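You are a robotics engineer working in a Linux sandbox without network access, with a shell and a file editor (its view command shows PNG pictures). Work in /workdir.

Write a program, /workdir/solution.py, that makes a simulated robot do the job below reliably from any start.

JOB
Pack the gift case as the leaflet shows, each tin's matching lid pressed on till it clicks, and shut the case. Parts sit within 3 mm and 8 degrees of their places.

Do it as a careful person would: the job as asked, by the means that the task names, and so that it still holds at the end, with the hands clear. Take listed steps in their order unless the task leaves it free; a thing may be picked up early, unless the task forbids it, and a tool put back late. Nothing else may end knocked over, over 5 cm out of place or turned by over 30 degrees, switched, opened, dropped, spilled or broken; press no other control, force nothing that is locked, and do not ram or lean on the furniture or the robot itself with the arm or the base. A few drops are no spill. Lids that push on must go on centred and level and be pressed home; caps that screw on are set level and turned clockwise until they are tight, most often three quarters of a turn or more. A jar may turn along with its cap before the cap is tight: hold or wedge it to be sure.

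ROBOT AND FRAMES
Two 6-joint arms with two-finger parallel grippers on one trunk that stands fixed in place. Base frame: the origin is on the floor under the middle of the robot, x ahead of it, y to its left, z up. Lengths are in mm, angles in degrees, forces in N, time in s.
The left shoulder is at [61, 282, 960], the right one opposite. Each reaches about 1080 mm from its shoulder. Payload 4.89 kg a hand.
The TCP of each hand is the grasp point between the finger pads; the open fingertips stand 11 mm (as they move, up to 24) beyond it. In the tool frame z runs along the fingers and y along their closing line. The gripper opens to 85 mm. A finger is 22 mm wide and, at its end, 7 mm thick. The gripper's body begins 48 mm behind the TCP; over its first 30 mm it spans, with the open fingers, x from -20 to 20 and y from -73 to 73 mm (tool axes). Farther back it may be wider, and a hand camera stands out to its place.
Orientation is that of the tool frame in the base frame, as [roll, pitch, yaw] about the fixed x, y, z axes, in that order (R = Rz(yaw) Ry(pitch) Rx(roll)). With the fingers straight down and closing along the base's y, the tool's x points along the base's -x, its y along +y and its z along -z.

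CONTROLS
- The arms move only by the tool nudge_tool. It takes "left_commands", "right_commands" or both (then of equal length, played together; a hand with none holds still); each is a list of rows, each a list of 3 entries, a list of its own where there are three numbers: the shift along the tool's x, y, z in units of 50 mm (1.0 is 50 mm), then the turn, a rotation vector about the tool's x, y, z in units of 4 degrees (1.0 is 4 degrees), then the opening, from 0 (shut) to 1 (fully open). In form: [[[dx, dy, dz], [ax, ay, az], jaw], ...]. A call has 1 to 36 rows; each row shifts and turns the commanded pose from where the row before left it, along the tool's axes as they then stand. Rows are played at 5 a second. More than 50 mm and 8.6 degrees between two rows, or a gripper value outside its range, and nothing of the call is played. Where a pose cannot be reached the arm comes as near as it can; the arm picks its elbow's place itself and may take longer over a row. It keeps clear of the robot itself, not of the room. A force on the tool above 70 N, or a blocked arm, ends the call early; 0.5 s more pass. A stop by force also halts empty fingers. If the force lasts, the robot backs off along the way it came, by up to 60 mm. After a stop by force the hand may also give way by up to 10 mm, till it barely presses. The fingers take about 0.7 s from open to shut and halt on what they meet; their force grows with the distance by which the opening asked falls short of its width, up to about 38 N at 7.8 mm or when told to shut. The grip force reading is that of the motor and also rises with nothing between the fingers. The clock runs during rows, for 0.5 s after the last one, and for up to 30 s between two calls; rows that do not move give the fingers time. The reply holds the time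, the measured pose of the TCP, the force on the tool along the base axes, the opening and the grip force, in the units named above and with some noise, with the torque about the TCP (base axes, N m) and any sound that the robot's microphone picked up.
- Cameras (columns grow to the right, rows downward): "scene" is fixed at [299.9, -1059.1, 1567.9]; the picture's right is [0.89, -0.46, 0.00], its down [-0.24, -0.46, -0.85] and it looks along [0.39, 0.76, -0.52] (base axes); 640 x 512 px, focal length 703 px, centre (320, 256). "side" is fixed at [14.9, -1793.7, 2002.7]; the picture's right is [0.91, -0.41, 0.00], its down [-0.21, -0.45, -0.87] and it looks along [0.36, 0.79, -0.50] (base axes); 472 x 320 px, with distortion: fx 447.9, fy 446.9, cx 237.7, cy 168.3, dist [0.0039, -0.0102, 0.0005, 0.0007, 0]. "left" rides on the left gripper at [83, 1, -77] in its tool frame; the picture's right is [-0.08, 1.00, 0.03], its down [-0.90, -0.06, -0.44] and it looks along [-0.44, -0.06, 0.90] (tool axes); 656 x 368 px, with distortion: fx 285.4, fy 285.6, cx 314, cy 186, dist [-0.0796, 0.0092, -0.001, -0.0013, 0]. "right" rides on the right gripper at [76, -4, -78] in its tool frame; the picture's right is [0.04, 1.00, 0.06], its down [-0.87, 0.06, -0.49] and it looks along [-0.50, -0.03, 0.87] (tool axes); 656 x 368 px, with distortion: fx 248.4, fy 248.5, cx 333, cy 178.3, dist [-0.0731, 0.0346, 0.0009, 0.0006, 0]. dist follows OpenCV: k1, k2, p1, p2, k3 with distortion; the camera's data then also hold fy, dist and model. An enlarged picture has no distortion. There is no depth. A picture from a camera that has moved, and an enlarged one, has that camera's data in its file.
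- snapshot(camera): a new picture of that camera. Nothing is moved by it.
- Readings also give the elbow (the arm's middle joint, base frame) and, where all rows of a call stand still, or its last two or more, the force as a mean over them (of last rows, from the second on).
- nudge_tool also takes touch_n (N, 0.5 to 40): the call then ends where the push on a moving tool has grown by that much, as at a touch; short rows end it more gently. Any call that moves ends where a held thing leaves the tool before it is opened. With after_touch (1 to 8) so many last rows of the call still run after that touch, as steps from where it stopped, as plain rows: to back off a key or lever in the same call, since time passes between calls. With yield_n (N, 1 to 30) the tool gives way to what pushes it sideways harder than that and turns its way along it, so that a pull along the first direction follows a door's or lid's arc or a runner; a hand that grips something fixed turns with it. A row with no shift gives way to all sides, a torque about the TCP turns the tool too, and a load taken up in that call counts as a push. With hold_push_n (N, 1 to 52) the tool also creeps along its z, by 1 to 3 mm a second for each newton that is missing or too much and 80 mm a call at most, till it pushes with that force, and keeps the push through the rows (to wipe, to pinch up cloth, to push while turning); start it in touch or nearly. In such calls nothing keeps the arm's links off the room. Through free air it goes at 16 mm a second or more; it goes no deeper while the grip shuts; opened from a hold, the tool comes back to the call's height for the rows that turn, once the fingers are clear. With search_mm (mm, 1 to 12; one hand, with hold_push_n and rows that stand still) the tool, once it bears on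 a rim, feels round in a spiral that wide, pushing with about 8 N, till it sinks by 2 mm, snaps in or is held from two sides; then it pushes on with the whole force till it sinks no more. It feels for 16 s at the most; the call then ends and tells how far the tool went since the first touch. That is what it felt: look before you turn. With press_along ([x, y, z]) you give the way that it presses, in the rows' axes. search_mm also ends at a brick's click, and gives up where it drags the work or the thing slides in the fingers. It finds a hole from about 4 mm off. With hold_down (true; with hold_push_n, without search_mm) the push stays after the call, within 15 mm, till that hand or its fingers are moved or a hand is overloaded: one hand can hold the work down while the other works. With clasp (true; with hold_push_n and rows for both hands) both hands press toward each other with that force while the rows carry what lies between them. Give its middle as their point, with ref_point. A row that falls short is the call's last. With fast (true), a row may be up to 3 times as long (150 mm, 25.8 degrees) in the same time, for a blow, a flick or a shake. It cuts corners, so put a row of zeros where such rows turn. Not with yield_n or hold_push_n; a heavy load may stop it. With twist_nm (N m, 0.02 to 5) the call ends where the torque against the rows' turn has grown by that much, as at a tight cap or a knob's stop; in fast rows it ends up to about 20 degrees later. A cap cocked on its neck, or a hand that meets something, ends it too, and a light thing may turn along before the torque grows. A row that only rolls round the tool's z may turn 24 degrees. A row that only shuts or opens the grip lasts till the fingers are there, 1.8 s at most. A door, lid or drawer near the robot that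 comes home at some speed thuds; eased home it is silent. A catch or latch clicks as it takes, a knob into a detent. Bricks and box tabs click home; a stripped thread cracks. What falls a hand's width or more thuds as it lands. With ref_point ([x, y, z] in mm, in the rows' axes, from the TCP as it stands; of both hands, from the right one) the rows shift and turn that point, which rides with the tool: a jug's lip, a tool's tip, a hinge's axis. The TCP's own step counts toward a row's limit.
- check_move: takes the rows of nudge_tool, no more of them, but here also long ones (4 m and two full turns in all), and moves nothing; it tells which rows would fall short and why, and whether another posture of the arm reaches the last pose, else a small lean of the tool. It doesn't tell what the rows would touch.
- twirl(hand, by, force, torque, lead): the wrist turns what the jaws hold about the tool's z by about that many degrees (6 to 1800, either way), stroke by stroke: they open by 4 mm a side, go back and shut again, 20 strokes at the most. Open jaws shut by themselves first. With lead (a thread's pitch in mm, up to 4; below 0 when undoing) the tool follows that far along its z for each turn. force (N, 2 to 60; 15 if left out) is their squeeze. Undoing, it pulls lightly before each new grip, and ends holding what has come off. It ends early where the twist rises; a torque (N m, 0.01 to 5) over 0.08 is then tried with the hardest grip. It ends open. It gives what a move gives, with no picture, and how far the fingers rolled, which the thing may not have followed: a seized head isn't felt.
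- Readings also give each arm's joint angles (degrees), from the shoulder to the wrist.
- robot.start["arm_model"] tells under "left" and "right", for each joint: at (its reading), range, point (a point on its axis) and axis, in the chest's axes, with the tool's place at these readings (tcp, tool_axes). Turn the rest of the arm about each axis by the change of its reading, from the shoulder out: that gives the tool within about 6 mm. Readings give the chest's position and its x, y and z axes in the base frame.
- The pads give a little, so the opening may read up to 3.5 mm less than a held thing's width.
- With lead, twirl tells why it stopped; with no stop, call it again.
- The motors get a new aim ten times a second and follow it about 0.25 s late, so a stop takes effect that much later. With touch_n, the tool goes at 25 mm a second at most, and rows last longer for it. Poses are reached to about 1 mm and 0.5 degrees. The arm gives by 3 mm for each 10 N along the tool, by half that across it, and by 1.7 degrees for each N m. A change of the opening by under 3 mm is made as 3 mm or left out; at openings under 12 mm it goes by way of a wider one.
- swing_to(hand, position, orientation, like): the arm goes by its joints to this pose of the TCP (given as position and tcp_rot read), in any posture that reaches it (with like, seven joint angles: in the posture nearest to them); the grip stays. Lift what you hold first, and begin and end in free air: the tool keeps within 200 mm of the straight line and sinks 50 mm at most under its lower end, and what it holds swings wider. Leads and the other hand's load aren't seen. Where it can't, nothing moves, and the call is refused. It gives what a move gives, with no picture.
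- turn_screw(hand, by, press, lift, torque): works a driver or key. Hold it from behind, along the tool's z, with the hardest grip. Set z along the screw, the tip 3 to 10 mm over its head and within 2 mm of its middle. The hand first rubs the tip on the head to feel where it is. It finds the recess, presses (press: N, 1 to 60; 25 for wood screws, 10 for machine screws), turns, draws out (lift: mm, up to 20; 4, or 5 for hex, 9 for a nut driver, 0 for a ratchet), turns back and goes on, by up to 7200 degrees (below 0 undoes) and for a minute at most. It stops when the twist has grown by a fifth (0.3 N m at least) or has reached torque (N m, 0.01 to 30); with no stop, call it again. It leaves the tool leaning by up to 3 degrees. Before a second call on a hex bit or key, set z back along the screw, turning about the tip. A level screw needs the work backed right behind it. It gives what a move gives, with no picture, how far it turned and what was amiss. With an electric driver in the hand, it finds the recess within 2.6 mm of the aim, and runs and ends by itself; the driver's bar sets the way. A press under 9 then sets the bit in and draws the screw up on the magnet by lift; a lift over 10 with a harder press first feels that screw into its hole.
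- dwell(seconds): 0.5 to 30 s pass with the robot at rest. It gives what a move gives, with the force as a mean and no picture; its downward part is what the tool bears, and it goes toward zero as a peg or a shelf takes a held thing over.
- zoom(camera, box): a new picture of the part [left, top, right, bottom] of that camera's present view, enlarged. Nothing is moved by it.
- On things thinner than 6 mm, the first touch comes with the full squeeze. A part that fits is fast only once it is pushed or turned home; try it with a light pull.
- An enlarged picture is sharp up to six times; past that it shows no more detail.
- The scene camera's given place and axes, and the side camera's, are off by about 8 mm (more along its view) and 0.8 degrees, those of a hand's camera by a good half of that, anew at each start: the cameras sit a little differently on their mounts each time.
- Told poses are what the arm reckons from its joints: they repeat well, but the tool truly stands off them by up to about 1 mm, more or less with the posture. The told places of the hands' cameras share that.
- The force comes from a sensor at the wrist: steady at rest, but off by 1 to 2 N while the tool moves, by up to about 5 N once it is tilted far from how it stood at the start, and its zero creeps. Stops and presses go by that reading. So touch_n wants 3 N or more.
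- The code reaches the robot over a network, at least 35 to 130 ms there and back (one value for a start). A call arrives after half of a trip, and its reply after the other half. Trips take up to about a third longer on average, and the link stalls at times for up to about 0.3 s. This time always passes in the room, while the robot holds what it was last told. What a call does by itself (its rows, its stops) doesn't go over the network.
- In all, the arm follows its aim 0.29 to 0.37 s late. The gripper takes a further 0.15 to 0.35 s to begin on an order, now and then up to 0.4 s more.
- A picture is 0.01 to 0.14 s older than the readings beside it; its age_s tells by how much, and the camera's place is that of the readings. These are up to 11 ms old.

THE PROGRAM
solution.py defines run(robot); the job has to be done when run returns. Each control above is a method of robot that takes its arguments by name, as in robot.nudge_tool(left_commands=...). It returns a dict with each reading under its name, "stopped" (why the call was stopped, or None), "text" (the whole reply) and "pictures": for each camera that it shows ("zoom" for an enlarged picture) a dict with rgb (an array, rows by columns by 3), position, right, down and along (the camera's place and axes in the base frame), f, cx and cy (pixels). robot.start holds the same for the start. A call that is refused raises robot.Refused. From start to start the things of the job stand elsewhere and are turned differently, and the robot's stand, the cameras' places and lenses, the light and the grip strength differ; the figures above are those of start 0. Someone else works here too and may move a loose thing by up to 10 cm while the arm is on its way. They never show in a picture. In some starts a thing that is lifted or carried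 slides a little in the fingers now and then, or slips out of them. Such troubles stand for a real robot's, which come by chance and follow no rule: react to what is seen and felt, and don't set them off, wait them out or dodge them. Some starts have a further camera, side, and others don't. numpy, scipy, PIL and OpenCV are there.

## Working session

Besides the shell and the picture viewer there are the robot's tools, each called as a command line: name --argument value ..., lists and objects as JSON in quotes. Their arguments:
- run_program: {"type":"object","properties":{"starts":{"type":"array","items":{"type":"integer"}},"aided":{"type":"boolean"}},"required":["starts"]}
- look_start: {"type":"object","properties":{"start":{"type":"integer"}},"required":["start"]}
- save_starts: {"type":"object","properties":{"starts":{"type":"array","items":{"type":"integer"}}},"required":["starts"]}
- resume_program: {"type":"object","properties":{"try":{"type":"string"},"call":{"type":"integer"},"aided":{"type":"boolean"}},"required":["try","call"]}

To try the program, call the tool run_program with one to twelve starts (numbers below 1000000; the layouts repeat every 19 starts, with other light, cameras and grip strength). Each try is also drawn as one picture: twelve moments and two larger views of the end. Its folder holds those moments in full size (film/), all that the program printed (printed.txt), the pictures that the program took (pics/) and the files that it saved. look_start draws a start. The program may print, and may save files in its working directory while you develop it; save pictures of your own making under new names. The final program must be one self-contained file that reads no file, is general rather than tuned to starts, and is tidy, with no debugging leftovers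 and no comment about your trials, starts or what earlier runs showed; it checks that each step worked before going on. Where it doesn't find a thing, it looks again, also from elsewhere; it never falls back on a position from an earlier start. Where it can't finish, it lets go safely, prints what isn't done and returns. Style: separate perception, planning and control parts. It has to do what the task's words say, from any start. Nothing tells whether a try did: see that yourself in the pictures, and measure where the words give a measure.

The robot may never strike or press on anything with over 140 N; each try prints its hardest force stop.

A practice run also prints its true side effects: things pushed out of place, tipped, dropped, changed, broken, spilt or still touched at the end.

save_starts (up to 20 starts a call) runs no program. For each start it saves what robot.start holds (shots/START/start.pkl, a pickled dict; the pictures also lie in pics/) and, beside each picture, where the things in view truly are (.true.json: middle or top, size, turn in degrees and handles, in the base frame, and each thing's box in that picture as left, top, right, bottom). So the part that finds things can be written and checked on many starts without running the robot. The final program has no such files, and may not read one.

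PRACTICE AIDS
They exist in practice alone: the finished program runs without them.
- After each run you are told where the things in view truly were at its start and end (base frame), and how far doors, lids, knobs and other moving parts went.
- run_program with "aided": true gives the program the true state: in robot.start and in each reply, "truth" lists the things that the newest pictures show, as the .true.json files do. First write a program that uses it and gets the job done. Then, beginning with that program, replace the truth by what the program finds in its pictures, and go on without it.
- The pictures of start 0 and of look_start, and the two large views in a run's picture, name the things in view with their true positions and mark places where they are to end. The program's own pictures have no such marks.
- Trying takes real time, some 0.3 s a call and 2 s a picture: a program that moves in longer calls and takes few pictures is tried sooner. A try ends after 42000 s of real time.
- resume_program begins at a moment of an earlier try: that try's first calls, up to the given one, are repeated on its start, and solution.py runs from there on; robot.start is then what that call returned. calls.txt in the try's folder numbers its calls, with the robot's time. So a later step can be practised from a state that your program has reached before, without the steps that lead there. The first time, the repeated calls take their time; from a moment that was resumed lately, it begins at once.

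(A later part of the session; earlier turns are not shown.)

```bash
cd /workdir && kill 5918 5919; cat src/b_view.py src/b_view2.py
```

```text
# =============================================================================
# Perception
# =============================================================================

# Colours are judged against the insert's foam, by the logarithms of red and blue over green.
FOAM_TINT = np.float32([0.1, 0.0, -0.02])
# Hue, its spread, and the saturation from which it counts.
HUES = {"red": (-10, 18, 0.12), "wooden": (-62, 10, 0.13), "yellow": (-85, 10, 0.22), "green": (-112, 10, 0.18),
        "sand": (-140, 22, 0.1), "ochre": (-65, 20, 0.18), "blue": (150, 15, 0.12)}


def camera_frame(picture):
    axes = np.array([picture["right"], picture["down"], picture["along"]], float).T
    return frame(picture["position"], Rotation.from_matrix(axes).as_matrix())


def sample(image, pixels, interpolation=cv2.INTER_LINEAR):
    count = pixels.size // 2
    grid = np.zeros((count // 256 + 1, 256, 2), np.float32)
    grid.reshape(-1)[:pixels.size] = pixels.ravel()
    values = cv2.remap(image, grid, None, interpolation).reshape((-1,) + image.shape[2:])
    return values[:count].reshape(pixels.shape[:-1] + image.shape[2:])


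def ramp(values, zero, one):
    return np.clip((values - zero) / (one - zero), 0.0, 1.0)


class View:
    """A picture with its camera and its edges.

    mount is the camera's offset from its told place, shared by all its pictures;
    fingers are clouds of points whose hulls block the sight.
    """

    def __init__(self, picture, mount=np.zeros(6), foam=np.ones(3), fingers=()):
        self.rgb = np.asarray(picture["rgb"], np.float32)
        self.told, self.mount, self.foam = camera_frame(picture), mount, foam
        self.focal = np.float32([picture["f"], picture.get("fy", picture["f"])])
        self.centre = np.float32([picture["cx"], picture["cy"]]) - 0.5
        self.distortion = np.float32(picture.get("dist", np.zeros(5)))
        blocked = np.pad(np.zeros(np.array(self.rgb.shape[:2]) - 2, np.uint8), 1, constant_values=1)
        for cloud in fingers:
            cv2.fillConvexPoly(blocked, cv2.convexHull(self.project(cloud).astype(np.int32)), 1)
        self.open = 1.0 - cv2.dilate(blocked, np.ones((5, 5))).astype(np.float32)

        # Edges are kept as vectors at twice the gradient's angle, so that their sign does not matter.
        tones = cv2.GaussianBlur(self.rgb - 0.5 * self.rgb.mean(2, keepdims=True), (0, 0), 0.7) / 12.0
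        gradient = cv2.Scharr(tones, -1, 1, 0) + 1j * cv2.Scharr(tones, -1, 0, 1)
        doubled = np.sum(gradient ** 2, axis=2)
        strength = np.sqrt(np.abs(doubled)) + 1e-6
        self.grain = 2.0 * np.percentile(strength[strength > 0.01], 40) + 1.0
        sharp = cv2.morphologyEx(strength, cv2.MORPH_TOPHAT, np.ones((7, 7))) / self.grain
        self.edges = np.dstack([doubled.real, doubled.imag]) * (self.open * sharp / strength ** 2)[..., None]
        self.clear_edges = self.edges / np.hypot(1.5, cv2.dilate(sharp, np.ones((5, 5))))[..., None]
        self.blurred, self.likenesses = {}, {}

    @property
    def pose(self):
        return stepped(self.told, self.mount)

    @property
    def eye(self):
        return self.pose[:3, 3]

    def pixels(self, points):
        """Where points given in the camera's frame lie in the picture."""
        depth = np.maximum(points[..., 2], 1.0)
        x, y = points[..., 0] / depth, points[..., 1] / depth
        k1, k2, p1, p2, k3 = self.distortion
        r2 = np.minimum(x * x + y * y, 3.0)
        gain = 1.0 + r2 * (k1 + r2 * (k2 + r2 * k3)) + 2.0 * (p1 * y + p2 * x)
        return np.stack([x * gain + p2 * r2, y * gain + p1 * r2], -1) * self.focal + self.centre

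    def project(self, points):
        return self.pixels(carry(np.linalg.inv(self.pose), points))

    def rays(self, pixels):
        flat = cv2.undistortPoints(((pixels - self.centre) / self.focal)[:, None], np.eye(3), self.distortion)[:, 0]
        return unit(np.column_stack([flat, np.ones(len(flat))])) @ self.pose[:3, :3].T

    def pixels_per_mm(self, point):
        return self.focal[0] / max((point - self.eye) @ self.pose[:3, 2], 50.0)

    def soft_edges(self, blur):
        """Edges spread over some pixels, and as a third channel where the sight is free."""
        blur = max(1, round(blur))
        if blur not in self.blurred:
            spread = cv2.GaussianBlur(self.clear_edges, (0, 0), blur) * np.hypot(1.0, blur / 1.5)
            self.blurred[blur] = np.dstack([spread, self.open]).astype(np.float32)
        return self.blurred[blur]

    def likeness(self, colour):
        """For each pixel, from 0 to 1, how much it looks like the colour."""
        if not self.likenesses:
            tones = np.log((cv2.blur(self.rgb, (2, 2)) + 1.0) / np.float32(self.foam)) + FOAM_TINT
            chroma = tones[..., ::2] - tones[..., 1:2]
            hue, saturation, light = heading_of(chroma), np.linalg.norm(chroma, axis=2), tones.max(2)
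            for name, (middle, spread, least) in HUES.items():
                self.likenesses[name] = (np.exp(-0.5 * (wrap(hue - middle) / spread) ** 2)
                                         * ramp(saturation, least, 2 * least) * ramp(light, -0.8, -0.4))
            grey = ramp(saturation, 0.3, 0.17)
            self.likenesses.update(white=ramp(saturation, 0.25, 0.12) * ramp(light, 0.0, 0.35),
                                   foil=grey * ramp(light, -0.3, 0.1), steel=grey * ramp(light, 0.55, 0.15))
        return self.likenesses[colour]

    def sees(self, points, solids=()):
        seen = sample(self.open, self.project(points)) > 0.99
        for solid in solids:
            seen &= ~solid.hides(points, self.eye)
        return seen

    def shown(self, outline, pose, solids):
        return outline[self.sees(carry(pose, outline.mean(1)), solids)]


# An outline is an array of short pieces of edge, each given by its two ends.

def chain(corners, spacing=4.0):
    corners = np.asarray(corners, float)
    lines = [np.linspace(a, b, int(np.linalg.norm(b - a) / spacing) + 2) for a, b in zip(corners, corners[1:])]
    return np.concatenate([np.stack([line[:-1], line[1:]], 1) for line in lines])


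def rectangle(size, z, middle=(0.0, 0.0), spacing=8.0):
    corners = np.array([(1, 1), (1, -1), (-1, -1), (-1, 1), (1, 1)]) * np.asarray(size[:2]) / 2 + middle
    return chain(np.column_stack([corners, np.full(5, z)]), spacing)


def ring(radius, z, middle=(0.0, 0.0), count=32):
    angles = (np.arange(count)[:, None] + [-0.05, 0.05]) * 2 * np.pi / count
    return np.stack([radius * np.cos(angles), radius * np.sin(angles), 0.0 * angles], -1) + [*middle, z]


def drum(radius, low, high, eye):
    """The edges of a cylinder that show from the eye."""
    facing = ring(1.0, 0.0).mean(1) @ eye > radius
    pieces = [ring(radius, high)[facing | (eye[2] > high)], ring(radius, low)[facing | (eye[2] < low)]]
    away = np.hypot(eye[0], eye[1])
    if away > radius:
        for angle in np.arctan2(eye[1], eye[0]) + np.arccos(radius / away) * np.array([-1, 1]):
            x, y = radius * np.cos(angle), radius * np.sin(angle)
            pieces.append(chain([(x, y, low), (x, y, high)], 4.0 * np.linalg.norm(eye) / away))
    return np.concatenate(pieces)


def crossing(ends):
    """Middles, normals and doubled normals of pieces of edge in a picture."""
    along = unit(ends[:, 1] - ends[:, 0])
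    x, y = -along[:, 1], along[:, 0]
    return ends.mean(1), np.column_stack([x, y]), np.column_stack([x * x - y * y, 2 * x * y])


def nearest_edges(view, outline, tolerance):
    """For an outline in the camera's frame: the edge found beside each piece, its normal and its weight."""
    middle, normal, doubled = crossing(view.pixels(outline))
    tolerance = np.maximum(tolerance * view.focal[0] / np.maximum(outline[:, 0, 2], 50.0), 1.0)
    offsets = np.arange(-1.0, 1.001, 1 / 24) * 2.5 * tolerance[:, None]
    across = sample(view.edges, middle[:, None] + offsets[..., None] * normal[:, None], cv2.INTER_CUBIC)
    profile = np.maximum(np.einsum("nkc,nc->nk", across, doubled), 0.0)
    before, here, after = profile[:, :-2], profile[:, 1:-1], profile[:, 2:]
    peaks = here * ((here > before) & (here >= after))
    rows = np.arange(len(outline))
    best = rows, np.argmax(peaks / (peaks + 2.0) * np.exp(-0.5 * (offsets[:, 1:-1] / tolerance[:, None]) ** 2), 1)
    between = 0.5 * (after - before)[best] / np.maximum((2 * here - before - after)[best], 1e-6)
    offset = offsets[:, 1:-1][best] + np.clip(between, -0.5, 0.5) * (offsets[:, 1] - offsets[:, 0])
    weight = peaks[best] ** 2 / (peaks[best] ** 2 + 1.0) / (1.0 + (1.5 * offset / tolerance) ** 2)
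    return middle + offset[:, None] * normal, normal / tolerance[:, None], weight


def fit(views, outlines, placements, spread, tolerance, guess=0.0):
    """Find the parameters that lay the outlines on the views' edges.

    placements(parameters) gives the frame of each outline in its view's camera;
    spread tells how far from zero each parameter is expected to be.
    """
    def middles(scaled):
        return np.concatenate([view.pixels(carry(place, outline.mean(1)))
                               for view, outline, place in zip(views, outlines, placements(scaled * spread))])

    scaled = guess / np.maximum(spread, 1e-9)
    for width in [*np.geomspace(tolerance, 0.4, 7), 0.4, 0.4]:
        found = [nearest_edges(view, carry(place, outline), width)
                 for view, outline, place in zip(views, outlines, placements(scaled * spread))]
        target, normal, weight = (np.concatenate(column) for column in zip(*found))
        now = middles(scaled)
        slopes = np.array([np.sum((middles(scaled + nudge) - now) * normal, 1) / 1e-3
                           for nudge in np.eye(len(scaled)) * 1e-3])
        misses = np.sum((target - now) * normal, 1)
        scaled += np.linalg.solve(slopes * weight @ slopes.T + np.eye(len(scaled)), slopes * weight @ misses - scaled)
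    return scaled * spread


def scan(outline_from, poses, shifts, views, blur):
    """How well an outline matches the views at each of the poses after each of the shifts."""
    total, seen = np.zeros((2, len(poses), len(shifts)))
    for view in views:
        to_camera = np.linalg.inv(view.pose)
        edges = view.soft_edges(blur * view.pixels_per_mm(poses[0, :3, 3]))
        moves = (shifts @ to_camera[:3, :3].T).astype(np.float32)[:, None]
        for index, place in enumerate(to_camera @ poses):
            outline = carry(place, outline_from(np.linalg.inv(place)[:3, 3]))
            values = sample(edges, view.pixels(moves + outline.mean(1).astype(np.float32)))
            doubled = crossing(view.pixels(outline))[2]
            total[index] += (values[..., 0] @ doubled[:, 0] + values[..., 1] @ doubled[:, 1]) / len(outline)
            seen[index] += values[..., 2].mean(1)
    return total / (seen + 0.3)


def pad_outline(opening):
    """The edges of both finger pads that a hand's camera sees, in the tool frame."""
    face = [(11, 1.45, 3.3), (11, 6.65, 3.3), (11, 6.65, 37.4), (11, 1.45, 37.4), (11, 1.45, 3.3)]
    rubber = [(8, 0.1, 0), (-11, 0.1, 0), (-11, 0.1, 37)]
    pad = np.concatenate([chain(face, 2.0), chain(rubber, 2.0)]) * [1, 1, -1] + [0, opening / 2, fingertip(opening)]
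    return np.concatenate([pad, pad * [1, -1, 1]])


def finger_clouds(opening):
    inner, tip = opening / 2, fingertip(opening)
    pad = [(x, inner + y, tip - z) for x in (-11, 11) for y, z in ((0, 1), (7, 1), (13, 6), (15, 38), (0, 38))]
    link = [(x, y, tip - z) for x in (-20, 20) for y, z in
            ((inner, 39), (inner + 28, 33), (0.6 * inner + 55, 67), (0.3 * inner, 70), (0.8 * inner, 45))]
    return np.array([np.array(cloud) * [1, side, 1] for cloud in (pad, link) for side in (1, -1)])


def case_outline(case, eye, filled=()):
    """The rim and the empty pockets, in the case's frame. Of a wall that faces the eye, the foot shows best."""
    rim = rectangle(CASE_SIZE - 0.5, 0.0)
    outward = np.trunc(rim.mean(1) / (CASE_SIZE / 2 - 0.5))
    sight = carry(np.linalg.inv(case.pose), eye) / case.scale - rim.mean(1)
    rim[np.sum(sight * outward, 1) > 0.0, :, 2] = -CASE_SIZE[2]
    pieces = {pocket: ring(POCKET_RADIUS, 0.0, pocket, 20) for pocket in POCKETS}
    pieces[TIMER_POCKET] = ring(TIMER_POCKET_RADIUS, 0.0, TIMER_POCKET, 16)
    pieces[SLOT] = rectangle(SLOT_SIZE, 0.0, SLOT)
    empty = [outline for pocket, outline in pieces.items() if pocket not in filled]
    return np.concatenate([rim[rim[:, :, 1].min(1) < rim[:, :, 1].max() - 1.0], *empty]) * case.scale


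def lattice(reach, step):
    """Shifts on a grid that reaches so far along x, y and z."""
    axes = [np.arange(-(size // step), size // step + 1) * step for size in reach]
    return np.stack(np.meshgrid(*axes, indexing="ij"), -1).reshape(-1, 3)


def best_of(outline_from, poses, shifts, views, blur):
    scores = scan(outline_from, poses, shifts, views, blur)
    pose, shift = np.unravel_index(np.argmax(scores), scores.shape)
    return scores.max(), shifted(poses[pose], shifts[shift])


def support(views, outlines, pose):
    """The share of the outlines that lies on edges."""
    weights = [nearest_edges(view, carry(np.linalg.inv(view.pose) @ pose, outline), 0.8)[2]
               for view, outline in zip(views, outlines)]
    return np.concatenate(weights).sum() / (sum(map(len, weights)) + 5.0)


def alignment(views, outlines, pose):
    """How far the clear edges under the outlines run along them rather than across."""
    values = []
    for view, outline in zip(views, outlines):
        middle, _, doubled = crossing(view.project(carry(pose, outline)))
        edges = view.soft_edges(0.5 * view.pixels_per_mm(pose[:3, 3]))
        values.extend(np.sum(sample(edges, middle)[:, :2] * doubled, 1))
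    return max(sum(values), 0.0) / (len(values) + 5.0)


class HandCamera:
    """A camera on a hand. How it sits on its mount is measured from the fingers and the case."""

    def __init__(self, picture, tool):
        self.told = np.linalg.inv(tool) @ camera_frame(picture)
        self.mount, self.foam = np.zeros(6), np.ones(3)
        self.pads = self.pad_view = None

    def view(self, picture, opening):
        tool = camera_frame(picture) @ np.linalg.inv(self.told)
        return View(picture, self.mount, self.foam, carry(tool, finger_clouds(opening)))

    def find_pads(self, pictures, opening):
        """Find the fingers in the mean of some pictures, where all else is washed out."""
        self.mount[:] = 0.0
        self.pads = pad_outline(opening)
        self.pad_view = View({**pictures[0], "rgb": np.mean([picture["rgb"] for picture in pictures], 0)}, self.mount)
        self.pad_view.told = self.told
        shifts = lattice((21.0, 21.0, 18.0), 1.5) * [1, 1, 2] @ self.told[:3, :3].T
        _, tool = best_of(lambda eye: self.pads, np.eye(4)[None], shifts, [self.pad_view], 0.7)
        self.mount[:3] = -tool[:3, 3] @ self.told[:3, :3]

    def find_foam(self, case, views):
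        """Measure the colour that the insert has to this camera."""
        spots = carry(case.pose, np.array([(x, y, 0) for x in (-99, -33, 33, 99) for y in (-38, 25, 87)]) * case.scale)
        colours = [sample(view.rgb, view.project(spots))[view.sees(spots, case.walls())] for view in views]
        self.foam[:] = np.median(np.concatenate(colours), axis=0)


def find_case(views):
    """A rough place for the empty case: its outline is tried on the darkest patches of the bench."""
    grid = grid_over(WORK_SPACE, np.mean(WORK_SPACE[2]), 10.0)
    seen = np.array([view.sees(grid) for view in views])
    colours = np.array([sample(view.rgb, view.project(grid)) for view in views])
    paleness = colours[..., 1] + 2.0 * np.abs(colours[..., 1] - colours[..., 0])
    paleness = cv2.blur(((paleness * seen).sum(0) + 100.0) / (seen.sum(0) + 0.3), (17, 17))
    nominal = case_outline(Case(np.eye(4), 1.0), UP)
    turns = turned("z", np.arange(0.0, 360.0, 5.0)[:, None])
    found = []
    for _ in range(3):
        spot = grid[np.unravel_index(np.argmin(paleness), paleness.shape)]
        paleness[np.linalg.norm(grid - spot, axis=-1) < 120.0] = np.inf
        view = max(views, key=lambda view: view.sees(nominal.mean(1) + spot).mean() + unit(view.eye - spot)[2])

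        def on_ray(point, height):
            return view.eye + (point - view.eye) * (height - view.eye[2]) / (point[2] - view.eye[2])

        _, pose = max((best_of(lambda eye: nominal[::2], frame(on_ray(spot, height), turns), lattice((50, 50, 0), 5.0),
                               [view], 3.0) for height in np.arange(*WORK_SPACE[2], 20.0)), key=lambda hit: hit[0])
        to_camera = np.linalg.inv(view.pose) @ pose
        pose = stepped(pose, fit([view], [nominal], lambda step: [stepped(to_camera, step)],
                                 np.array([5.0, 5.0, 15.0, 0.0, 0.0, 3.0]), 4.0))
        for scale in np.arange(0.85, 1.15, 0.01):
            case = Case(frame(view.eye + (pose[:3, 3] - view.eye) * scale, pose[:3, :3]), scale)
            found.append((scan(lambda eye: nominal * scale, case.pose[None], np.zeros((1, 3)), views, 3.0).max(), case))
    return max(found, key=lambda hit: hit[0])[1]


def find_top(case, views):
    """The frame in the middle of the bench's top."""
    outline = rectangle(BENCH_SIZE, 0.0, spacing=40.0)
    pose = frame([*case.pose[:2, 3], case.table])
    for step, count in ((12.0, 36), (2.0, 16)):
        turns = pose @ frame([0, 0, 0], turned("z", np.linspace(-1.0, 1.0, count + 1)[:, None] * step * count / 16))
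        _, pose = best_of(lambda eye: outline, turns, lattice((0.7 * count, count, 0.0), 1.0) * step, views, 0.6 * step)
    return pose


def calibrate(case, cameras, views):
    """Fit the case's place and scale together with both mounts. Returns the outline's support."""
    whole = {view: case_outline(case, view.eye) for view in views}
    shown = {view: view.shown(whole[view], case.pose, case.walls()) for view in views}
    views, outlines = zip(*[(view, shown[view]) for view in views if len(shown[view]) > len(whole[view]) / 4])

    def placements(step):
        for camera, first, change in zip(cameras, mounts, step[7:19].reshape(2, 6)):
            camera.mount[:] = first + change
        pose = stepped(case.pose, step) @ np.diag([1.0 + step[6]] * 3 + [1.0])
        places = [np.linalg.inv(view.pose) @ shifted(pose, slack) for view, slack in zip(views, step[19:].reshape(-1, 3))]
        return places + [np.linalg.inv(camera.pad_view.pose) for camera in cameras]

    mounts = [camera.mount.copy() for camera in cameras]
    spread = np.array([5, 5, 10, 0, 0, 2, 0.03] + [2, 2, 3, 0.5, 0.5, 0.5] * 2 + [0.2] * 3 * len(views))
    slacks = [best_of(lambda eye: part, case.pose[None], lattice((16, 16, 0), 1.0), [view], 1.5)[1] - case.pose
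              for view, part in zip(views, outlines)]
    guess = np.concatenate([np.zeros(19), *(slack[:3, 3] for slack in slacks)])
    step = fit([*views, *(camera.pad_view for camera in cameras)], [*outlines, *(camera.pads for camera in cameras)],
               placements, spread, 2.0, guess)
    placements(step)
    case.pose, case.scale = stepped(case.pose, step), case.scale * (1.0 + step[6])
    return support(views, [part * (1.0 + step[6]) for part in outlines], case.pose)
```

```bash
cd /workdir && cat src/b_view3.py src/b_view4.py src/b_view5.py
```

```text
# The match from which a part counts as still there, as found in a search, and as found beyond doubt.
PRESENT, FOUND, CERTAIN = 0.3, 0.36, 0.55
# How far a part's pose may be off along and about the base's axes.
UNMOVED = (0.7, 0.7, 0.2, 0.0, 0.0, 1.0)
RESTING = (3.0, 3.0, 0.2, 0.0, 0.0, 5.0)
ANYHOW = (2.0, 2.0, 2.0, 8.0, 8.0, 8.0)
BETWEEN_PADS = (0.8, 0.3, 5.0, 0.2, 6.0, 0.2)
SWELLING = 0.025
# Round parts are drums (radius, low, high) with rings (radius, z) on their ends.
DRUMS = {"tin": [(23.0, -21.5, 21.2)], "lid": [(25.5, -6.0, 4.5)], "infuser": [(23.0, -22.0, 21.8)],
         "timer": [(12.0, 20.0, 24.6), (12.0, -24.6, -20.0)]}
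RINGS = {"tin": [(19.7, 23.0)], "lid": [(20.6, 6.0), (23.4, -6.0)], "infuser": [(22.0, 22.0)], "timer": []}
FINE_SIGHT = 280.0
SCOOP_HALF = [(8.0, -9.0), (16.0, -4.0), (16.0, 9.0), (13.0, 9.0), (13.0, -2.5), (7.0, -6.0)]
SCOOP_PROFILE = np.array(SCOOP_HALF + [(-y, z) for y, z in SCOOP_HALF[::-1]] + SCOOP_HALF[:1])
SCOOP_EDGES = np.concatenate([chain([(-60, y, z), (60, y, z)], 12.0) for y, z in SCOOP_PROFILE[1:]]
                             + [chain([(x, y, z) for y, z in SCOOP_PROFILE], 7.0) for x in (-60, 60)])


def scoop_outline(eye):
    """Those edges of the scoop that none of its faces hides."""
    middle = SCOOP_EDGES.mean(1)[:, None]
    ray = eye - middle
    corner = (SCOOP_PROFILE[:-1] - middle[..., 1:]) @ [1, -1j]
    face, sight = np.diff(SCOOP_PROFILE, axis=0) @ [1, 1j], ray[..., 1:] @ [1, 1j]
    on_ray, on_face = np.array([(corner * face).imag, (corner * sight).imag]) / ((sight.conj() * face).imag + 1e-9)
    hit = (on_ray > 1e-4) & (on_face > 0) & (on_face < 1) & (np.abs(middle[..., 0] + on_ray * ray[..., 0]) < 60)
    return SCOOP_EDGES[~hit.any(1)]


def end_rings(part, eye):
    """The rings on the end of a round part that faces the eye."""
    return [ring(radius, z) * part.scale for radius, z in RINGS[part.kind] if unit(eye - UP * z)[2] * np.sign(z) > 0.3]


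def part_outline(part, eye):
    """The edges of a part that show from the eye, both in the part's frame."""
    if not part.is_round:
        return scoop_outline(eye / part.scale) * part.scale
    pieces = [drum(*shape, eye / part.scale) * part.scale for shape in DRUMS[part.kind]]
    return np.concatenate(pieces + end_rings(part, eye) * bool(part.kind != "lid" or np.linalg.norm(eye) < FINE_SIGHT))


def part_hull(part):
    """Points all over a part's outside, in its frame."""
    points = lattice((1.0, 1.0, 1.0), 1.0)
    if part.is_round:
        points[:, :2] = unit(points[:, :2])
    else:
        points = np.concatenate([points * [share, 1.0, 1.0] for share in (0.33, 0.67, 1.0)])
    return np.unique(points, axis=0) * part.size / 2


def part_rotations(part):
    """The ways in which a part may be turned; of a round one, those with its top not down."""
    if not part.is_round:
        return turned("xyz", list(itertools.product((0, -50, 50, 180), range(-24, 25, 8), range(0, 180, 6))))
    return turned("yz", [(lean, heading) for lean in range(0, 91, 15) for heading in
                         np.linspace(0.0, 360.0, 1 + round(23 * np.sin(np.radians(lean))), endpoint=False)])


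def part_surface(part):
    """Patches of a part's surface as (points, normals, colour), in the part's frame."""
    radius, top = PART_SIZE[part.kind][1] / 2, PART_SIZE[part.kind][2] / 2
    around = ring(1.0, 0.0, count=12).mean(1)

    def wall(heights, colour, inset=0.0):
        return [((around * (radius - inset) + UP * z) * part.scale, around, colour) for z in heights]

    def end(side, colour):
        return [((around * radius * 0.6 + UP * side * top) * part.scale, UP * side, colour)]

    if part.kind == "tin":
        return wall((0.0, 13.0, 17.0), part.colour) + end(1, "foil") + end(-1, part.colour)
    if part.kind == "lid":
        return wall((0.0,), part.colour) + end(1, part.colour) + end(-1, part.colour)
    if part.kind == "infuser":
        return wall((0.0,), "foil") + end(1, "steel") + end(-1, "foil")
    if part.kind == "timer":
        return wall((-12.0,), "sand", 9.0) + end(1, "wooden") + end(-1, "wooden")
    spine = np.linspace([-54.0, 0.0, 1.0], [54.0, 0.0, 1.0], 12) * part.scale
    return [(spine, normal, "wooden") for normal in np.roll(around[::3], 1, axis=1)]


def colour_match(part, pose, views, solids):
    """How far the part's surface in sight has the colours that it should have; each colour counts alike."""
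    agreeing, total = Counter(), Counter()
    for view, (points, normals, colour) in itertools.product(views, part_surface(part)):
        points = carry(pose, points)
        facing = np.sum(unit(view.eye - points) * (normals @ pose[:3, :3].T), 1)
        weight = np.maximum(facing - 0.15, 0.0) * view.sees(points, solids)
        agreeing[colour] += weight @ sample(view.likeness(colour), view.project(points))
        total[colour] += weight.sum()
    return np.prod([(agreeing[colour] + 0.2) / (total[colour] + 0.5) for colour in total]) ** (1 / len(total))


def shown_outlines(part, pose, views, solids):
    return [view.shown(part_outline(part, carry(np.linalg.inv(pose), view.eye)), pose, solids) for view in views]


def share_in_sight(part, pose, views, solids):
    return max(view.sees(carry(pose, part_hull(part)), solids).mean() for view in views)


def fit_part(part, pose, views, solids, spread, axes=np.eye(3)):
    """Refine a part's pose, which may change by about spread along and about the axes. Returns match and pose.

    The outline may swell or shrink a little, since edges that lie close together are easily mixed up.
    """
    shifts = lattice(2.0 * np.array(spread[:3]), 1.2) @ axes.T
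    _, pose = best_of(lambda eye: part_outline(part, eye), pose[None], shifts, views, 0.7)
    pivot = frame(pose[:3, 3], axes)
    within = np.linalg.inv(pivot) @ pose
    to_cameras = np.linalg.inv([view.pose for view in views])

    def placed(step):
        return stepped(pivot, step) @ within @ np.diag([1.0 + step[6], 1.0 + step[6], 1.0, 1.0])

    step = fit(views, shown_outlines(part, pose, views, solids), lambda step: to_cameras @ placed(step),
               np.array([*spread, SWELLING * part.is_round]), 1.2)
    outlines = shown_outlines(part, placed(step), views, solids)
    match = np.sqrt(support(views, outlines, placed(step)) * alignment(views, outlines, placed(step)))
    return match, stepped(pivot, step) @ within


def best(hits):
    return max(hits, key=lambda hit: hit[0], default=(0.0, None))


def promise(part, places, views):
    """For each place, how much of the part's colour and how many edges the views show around it."""
    total, seen = np.zeros((2, len(places)))
    for view in views:
        blur = 0.3 * part.size[1] * view.pixels_per_mm(np.append(view.eye[:2], places[0, 2]))
        edges = np.maximum(np.linalg.norm(view.clear_edges, axis=2) - 0.4, 0.0)
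        colour, edges = (cv2.GaussianBlur(image, (0, 0), blur) for image in (view.likeness(part.colour), edges))
        pixels = view.project(places)
        total += sample(colour * edges / (edges + 0.03) * view.open, pixels)
        seen += sample(view.open, pixels)
    return total / (seen + 0.5)


def grid_over(region, height, step):
    axes = [np.arange(low, high, step) for low, high in region[:2]]
    return np.stack(np.meshgrid(*axes, height, indexing="ij"), -1)[:, :, 0]


class Search:
    """The search for one part among the things whose places are known."""

    def __init__(self, part, bench, colour_weight=1.0):
        self.part, self.bench, self.colour_weight = part, bench, colour_weight
        self.table, self.solids = bench.case.table, bench.screens(part)
        grid = grid_over(bench.region, self.table, 2.0)
        relief = np.max([thing.height_over(grid) for thing in [bench.case, *bench.others(part, True)]], axis=0)
        self.corner, self.relief = grid[0, 0, :2], cv2.erode(relief.astype(np.float32), np.ones((3, 3)))
        self.ruled_out = []

    def heights(self, points):
        """How far above the bench a thing comes to rest at the points."""
        cells = (points[..., :2] - self.corner) / 2.0
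        return sample(self.relief, cells[..., ::-1], cv2.INTER_NEAREST)

    def tiles(self, places, views):
        """The promising ones of the places in groups, each with the nearest views that show it."""
        scores = promise(self.part, places, views) * (self.bench.inset(places) > -20.0)
        for pose in self.ruled_out:
            scores[np.linalg.norm(places[:, :2] - pose[:2, 3], axis=1) < 20.0] = 0.0
        likeliest = np.argsort(-scores)[:6000]
        places = places[likeliest[scores[likeliest] > 0.15 * scores.max()]]
        for tile in np.unique(places[:, :2] // 50.0, axis=0):
            group = places[np.all(places[:, :2] // 50.0 == tile, axis=1)]
            near = [view for view in views if view.sees(group).mean() > 0.2]
            if near:
                yield group, sorted(near, key=lambda view: np.linalg.norm(view.eye - group.mean(0)))[:4]

    def try_out(self, rotations, places, views):
        """The best rough score and pose among the rotations at the places."""
        score, pose = best_of(lambda eye: part_outline(self.part, eye), frame(places.mean(0), rotations),
                              places - places.mean(0), views, 2.0)
        return score * colour_match(self.part, pose, views, self.solids), pose, views

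    def refine(self, hits, spread):
        """The best match and pose that the rough hits lead to; one that is mostly out of sight counts for less."""
        refined = []
        for (_, guess, views), flip in itertools.product(sorted(hits, key=lambda hit: -hit[0])[:6], FLIPS):
            match, pose = fit_part(self.part, guess @ flip, views, self.solids, spread)
            match *= ramp(colour_match(self.part, pose, views, self.solids), 0.05, 0.6) ** self.colour_weight
            refined.append((match * ramp(share_in_sight(self.part, pose, views, self.solids), 0.0, 0.55), pose))
        return best(refined)

    def on_bench(self, rest, views, region):
        """The best match and pose for the part resting so on the bench, or the other way up."""
        headings = np.arange(0.0, 1.0 if self.part.is_round and rest[2, 2] > 0.5 else 180.0, 6.0)
        places = grid_over(region, self.table + self.part.half_height(rest), 4.0).reshape(-1, 3)
        foot = ring(0.4 * self.part.size.min(), 0.0, count=6)[:, 0]
        places = places[self.heights(places[:, None] + foot).max(1) < 1.0]
        tiles = self.tiles(places, views) if len(places) else []
        return self.refine([self.try_out(turned("z", headings[:, None]) @ rest, *tile) for tile in tiles], RESTING)

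    def on_things(self, views, region):
        """The best match and pose for the part lying in any way in the case or on other things."""
        part = self.part
        places = grid_over(region, self.table, 4.0 if part.is_round else 6.0).reshape(-1, 3)
        around = self.heights(places[:, None] + lattice((0.5 * part.size.max(),) * 2 + (0.0,), part.size.max() / 6.1))
        places[:, 2] += (around.mean(1) + around.max(1) + part.size[2]) / 2
        places, hits = places[around.max(1) > 1.0], []
        for group, near in self.tiles(places, views) if len(places) else []:
            tries = []
            for rotation in part_rotations(part):
                points = group[:, None] + part_hull(part) @ rotation.T
                rested = group + UP * (self.table + self.heights(points) - points[..., 2]).max(1)[:, None]
                sunk = rested[:, None] - UP * np.arange(-2.0, 9.0 if part.kind == "lid" else 3.0, 4.0)[:, None]
                tries.append(self.try_out(rotation[None], sunk.reshape(-1, 3), near))
            hits += sorted(tries, key=lambda hit: -hit[0])[:3]
        return self.refine(hits, ANYHOW)

    def anywhere(self, views, region):
        """The best match and pose for the part, however it lies; the likelier ways count for more."""
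        match, pose = best(self.on_bench(turned("y", lean), views, region) for lean in (0.0, 90.0))
        propped = self.on_things(views, region)
        return propped if propped[0] > 1.1 * match else (match, pose)


# The leaflet, measured in the millimetres of its picture of the case from above.
SHEET_SIZE = np.array([780.0, 590.0, 12.0])
SHEET_MIDDLE = np.array([-240.0, 168.0, 0.0])
SHEET_FOOT = -122.0
SHEET_LEAN = 55.0
INKS = {"blue": "blue", "yellow": "ochre", "red": "red", "green": "green"}


def blobs(view, colour):
    """The rays to the patches of a colour, and the patches' sizes in pixels."""
    _, _, stats, centres = cv2.connectedComponentsWithStats((view.likeness(colour) > 0.4).astype(np.uint8))
    areas = stats[:, cv2.CC_STAT_AREA]
    compact = (areas > 25) & (areas < 4000) & (areas > 0.5 * stats[:, 2] * stats[:, 3])
    return list(zip(view.rays(centres)[compact], np.sqrt(areas[compact])))


def leaflet_guesses(view, table, colours):
    """Frames, scales and pockets with which patches of the colours would be lids in the leaflet's plan."""
    layouts = np.array(list(itertools.permutations(POCKETS, len(colours))))
    centred = layouts - layouts.mean(1, keepdims=True)
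    rotations = turned("xz", [(SHEET_LEAN, yaw) for yaw in range(-150, -29, 3)])
    for patches in itertools.product(*(blobs(view, colour) for colour in colours)):
        rays, sizes = (np.array(column) for column in zip(*patches))
        if sizes.max() > 1.8 * sizes.min() or np.ptp(rays, axis=0).max() * view.focal[0] > 5.0 * sizes.max():
            continue
        local = rays @ rotations
        flat = local[..., :2] / np.maximum(-local[..., 2:], 0.05)
        spots = (flat - flat.mean(1, keepdims=True))[:, None]
        gain = np.maximum(np.sum(spots * centred, (2, 3)) / np.sum(centred ** 2, (1, 2)), 1e-9)
        misses = np.abs(spots / gain[..., None, None] - centred).max((2, 3))
        for layout in np.flatnonzero(misses.min(0) < 5.0):
            turn = np.argmin(misses[:, layout])
            middle = rotations[turn] @ np.append(flat[turn].mean(0) - gain[turn, layout] * layouts[layout].mean(0), -1.0)
            distance = (table - view.eye[2]) / (middle[2] + rotations[turn, 2, 1] * SHEET_FOOT * gain[turn, layout])
            yield frame(view.eye + middle * distance, rotations[turn]), gain[turn, layout] * distance, layouts[layout]


def read_leaflet(views, table):
    """The match, and the pocket of each colour together with the sheet, from the plan on the leaflet."""
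    scoop = [(x, y) for x in np.arange(-50, 51, 20) + SLOT[0] for y in (SLOT[1] - 7, SLOT[1] + 7)]
    readings = []
    for view in views:
        for pose, scale, layout in leaflet_guesses(view, table, INKS.values()):
            def mean_at(image, spots):
                return sample(image * view.open, view.project(carry(pose, np.pad(spots, ((0, 0), (0, 1))) * scale))).mean()

            def greyness(pocket):
                return mean_at(view.likeness("foil") * view.rgb[..., 1], ring(10.0, 0.0, pocket)[:, 0, :2])

            pockets = dict(zip(INKS, map(tuple, layout.tolist())))
            pockets["steel"], pockets["white"] = sorted(set(POCKETS) - set(pockets.values()), key=greyness)
            foam = mean_at(view.rgb[..., 1], [(-33.0, 25.0), (33.0, 25.0)]) + 1.0
            steel, white = greyness(pockets["steel"]) + 1.0, greyness(pockets["white"])
            match = (mean_at(view.likeness("ochre"), scoop + [TIMER_POCKET] * 4) * (0.35 < scale < 0.8)
                     * ramp(steel / foam, 1.2, 1.5) * ramp(white / steel, 1.05, 1.2))
            readings.append((match, (pockets, Solid(pose @ frame(SHEET_MIDDLE * scale), SHEET_SIZE * scale))))
    return best(readings)


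NECK = np.arange(11.0, 19.5, 1.2)
FAINT = 0.15


def cover_angle(case, views):
    """How far the cover stands open."""
    rims = np.concatenate([rectangle(CASE_SIZE, z, (0.0, -CASE_SIZE[1] / 2)) for z in (0.0, COVER_DEPTH)]) * case.scale
    angles = np.arange(0.0, 135.0, 0.5)
    hinges = np.array([case.hinge(angle) for angle in angles])
    return angles[np.argmax(scan(lambda eye: rims, hinges, np.zeros((1, 3)), views, 1.5))]


def packed_outline(case, packed, view, solids):
    """What a view shows of the case and the parts in it, in the case's frame."""
    seated = {part: Solid(case.seat(part), part.size, part.is_round) for part in packed}
    solids = [*solids, *case.walls()]
    pieces = [view.shown(case_outline(case, view.eye, [part.pocket for part in packed]), case.pose,
                         [*solids, *seated.values()])]
    for part, solid in seated.items():
        screens = [*solids, case.body(), *(seated[other] for other in packed if other is not part)]
        pieces.append(carry(np.linalg.inv(case.pose) @ solid.pose, shown_outlines(part, solid.pose, [view], screens)[0]))
    return np.concatenate(pieces)


def refit_case(bench, views, solids=(), reach=0.0, turn=0.0):
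    """The support and the pose of the partly packed case, which may have moved by reach and turn."""
    case, packed = replace(bench.case), [part for part in bench.parts if part.packed]
    local = Case(np.eye(4), case.scale)
    tops = [carry(local.seat(part), part_outline(part, 1000.0 * UP)) for part in packed]

    def outline_from(eye):
        return np.concatenate([case_outline(local, eye, [part.pocket for part in packed]), *tops])[::2]

    for step in (4.0, 1.0) if reach else ():
        turns = case.pose @ frame([0, 0, 0], turned("z", np.arange(-turn, turn + 0.1, step / 2)[:, None]))
        _, case.pose = best_of(outline_from, turns, lattice((reach, reach, 0.0), step), views, 0.6 * step)
        reach, turn = 5.0, 2.0
    outlines = [packed_outline(case, packed, view, solids) for view in views]
    to_cameras = np.linalg.inv([view.pose for view in views]) @ case.pose
    pose = stepped(case.pose, fit(views, outlines, lambda step: stepped(to_cameras, step),
                                  np.array([0.5, 0.5, 0.1, 0.0, 0.0, 0.1]), 1.0))
    return support(views, outlines, pose), pose


def measure_hold(part, tool, hold, view):
    """The match and the hold of a part that may have slid down and turned between the pads."""
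    yaw, _, slope = tool_angles(tool)
    hits = []
    for pitch, likelihood in ((0.0, 1.0), (-10.0, 0.87), (10.0, 0.87)):
        guess = stepped(tool, [0.0, 0.0, 0.0, 0.0, pitch, 0.0]) @ np.linalg.inv(hold)
        match, pose = fit_part(part, guess, [view], [], BETWEEN_PADS, tool_rotation(yaw, 0.0, slope))
        hits.append((match * likelihood, np.linalg.inv(pose) @ tool))
    return best(hits)


def neck_pattern(part, pose, views, solids):
    """The share of the neck that shows a fine pattern. Print and holes are only on the wall below it."""
    around = ring(1.0, 0.0, count=120)[:, 0]
    points = carry(pose, around * part.size[0] / 2 + UP * NECK[:, None, None] * part.scale)
    patterned, total = 2.0, 200.0
    for view in views:
        facing = np.sum(unit(view.eye - points) * (around @ pose[:3, :3].T), -1) > 0.25
        shown = (view.sees(points, solids) & facing).all(0)[1:]
        tones = sample(cv2.blur(view.rgb.mean(2), (2, 2)), view.project(points))
        specks = np.abs(np.diff(np.diff(tones, axis=0), axis=1))[:, shown] > 2.2 * view.grain
        patterned, total = patterned + specks.sum(), total + specks.size
    return patterned / total


def right_way_up(part, pose, views, solids):
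    """The pose or its overturned twin, whichever the rings, colours and patterns in close views speak for."""
    def evidence(pose):
        total = 0.0
        for view in views if part.kind != "infuser" else []:
            for marks in end_rings(part, carry(np.linalg.inv(pose), view.eye)):
                marks = view.shown(marks, pose, solids)
                total += (alignment([view], [marks], pose) - FAINT) * len(marks) / 50.0
        if part.colour not in ("white", "steel"):
            total += colour_match(part, pose, views, solids)
        if part.kind in ("tin", "infuser"):
            total -= 0.3 * np.log(neck_pattern(part, pose, views, solids))
        return total

    return max(pose @ FLIPS, key=evidence) if part.is_round else pose
```

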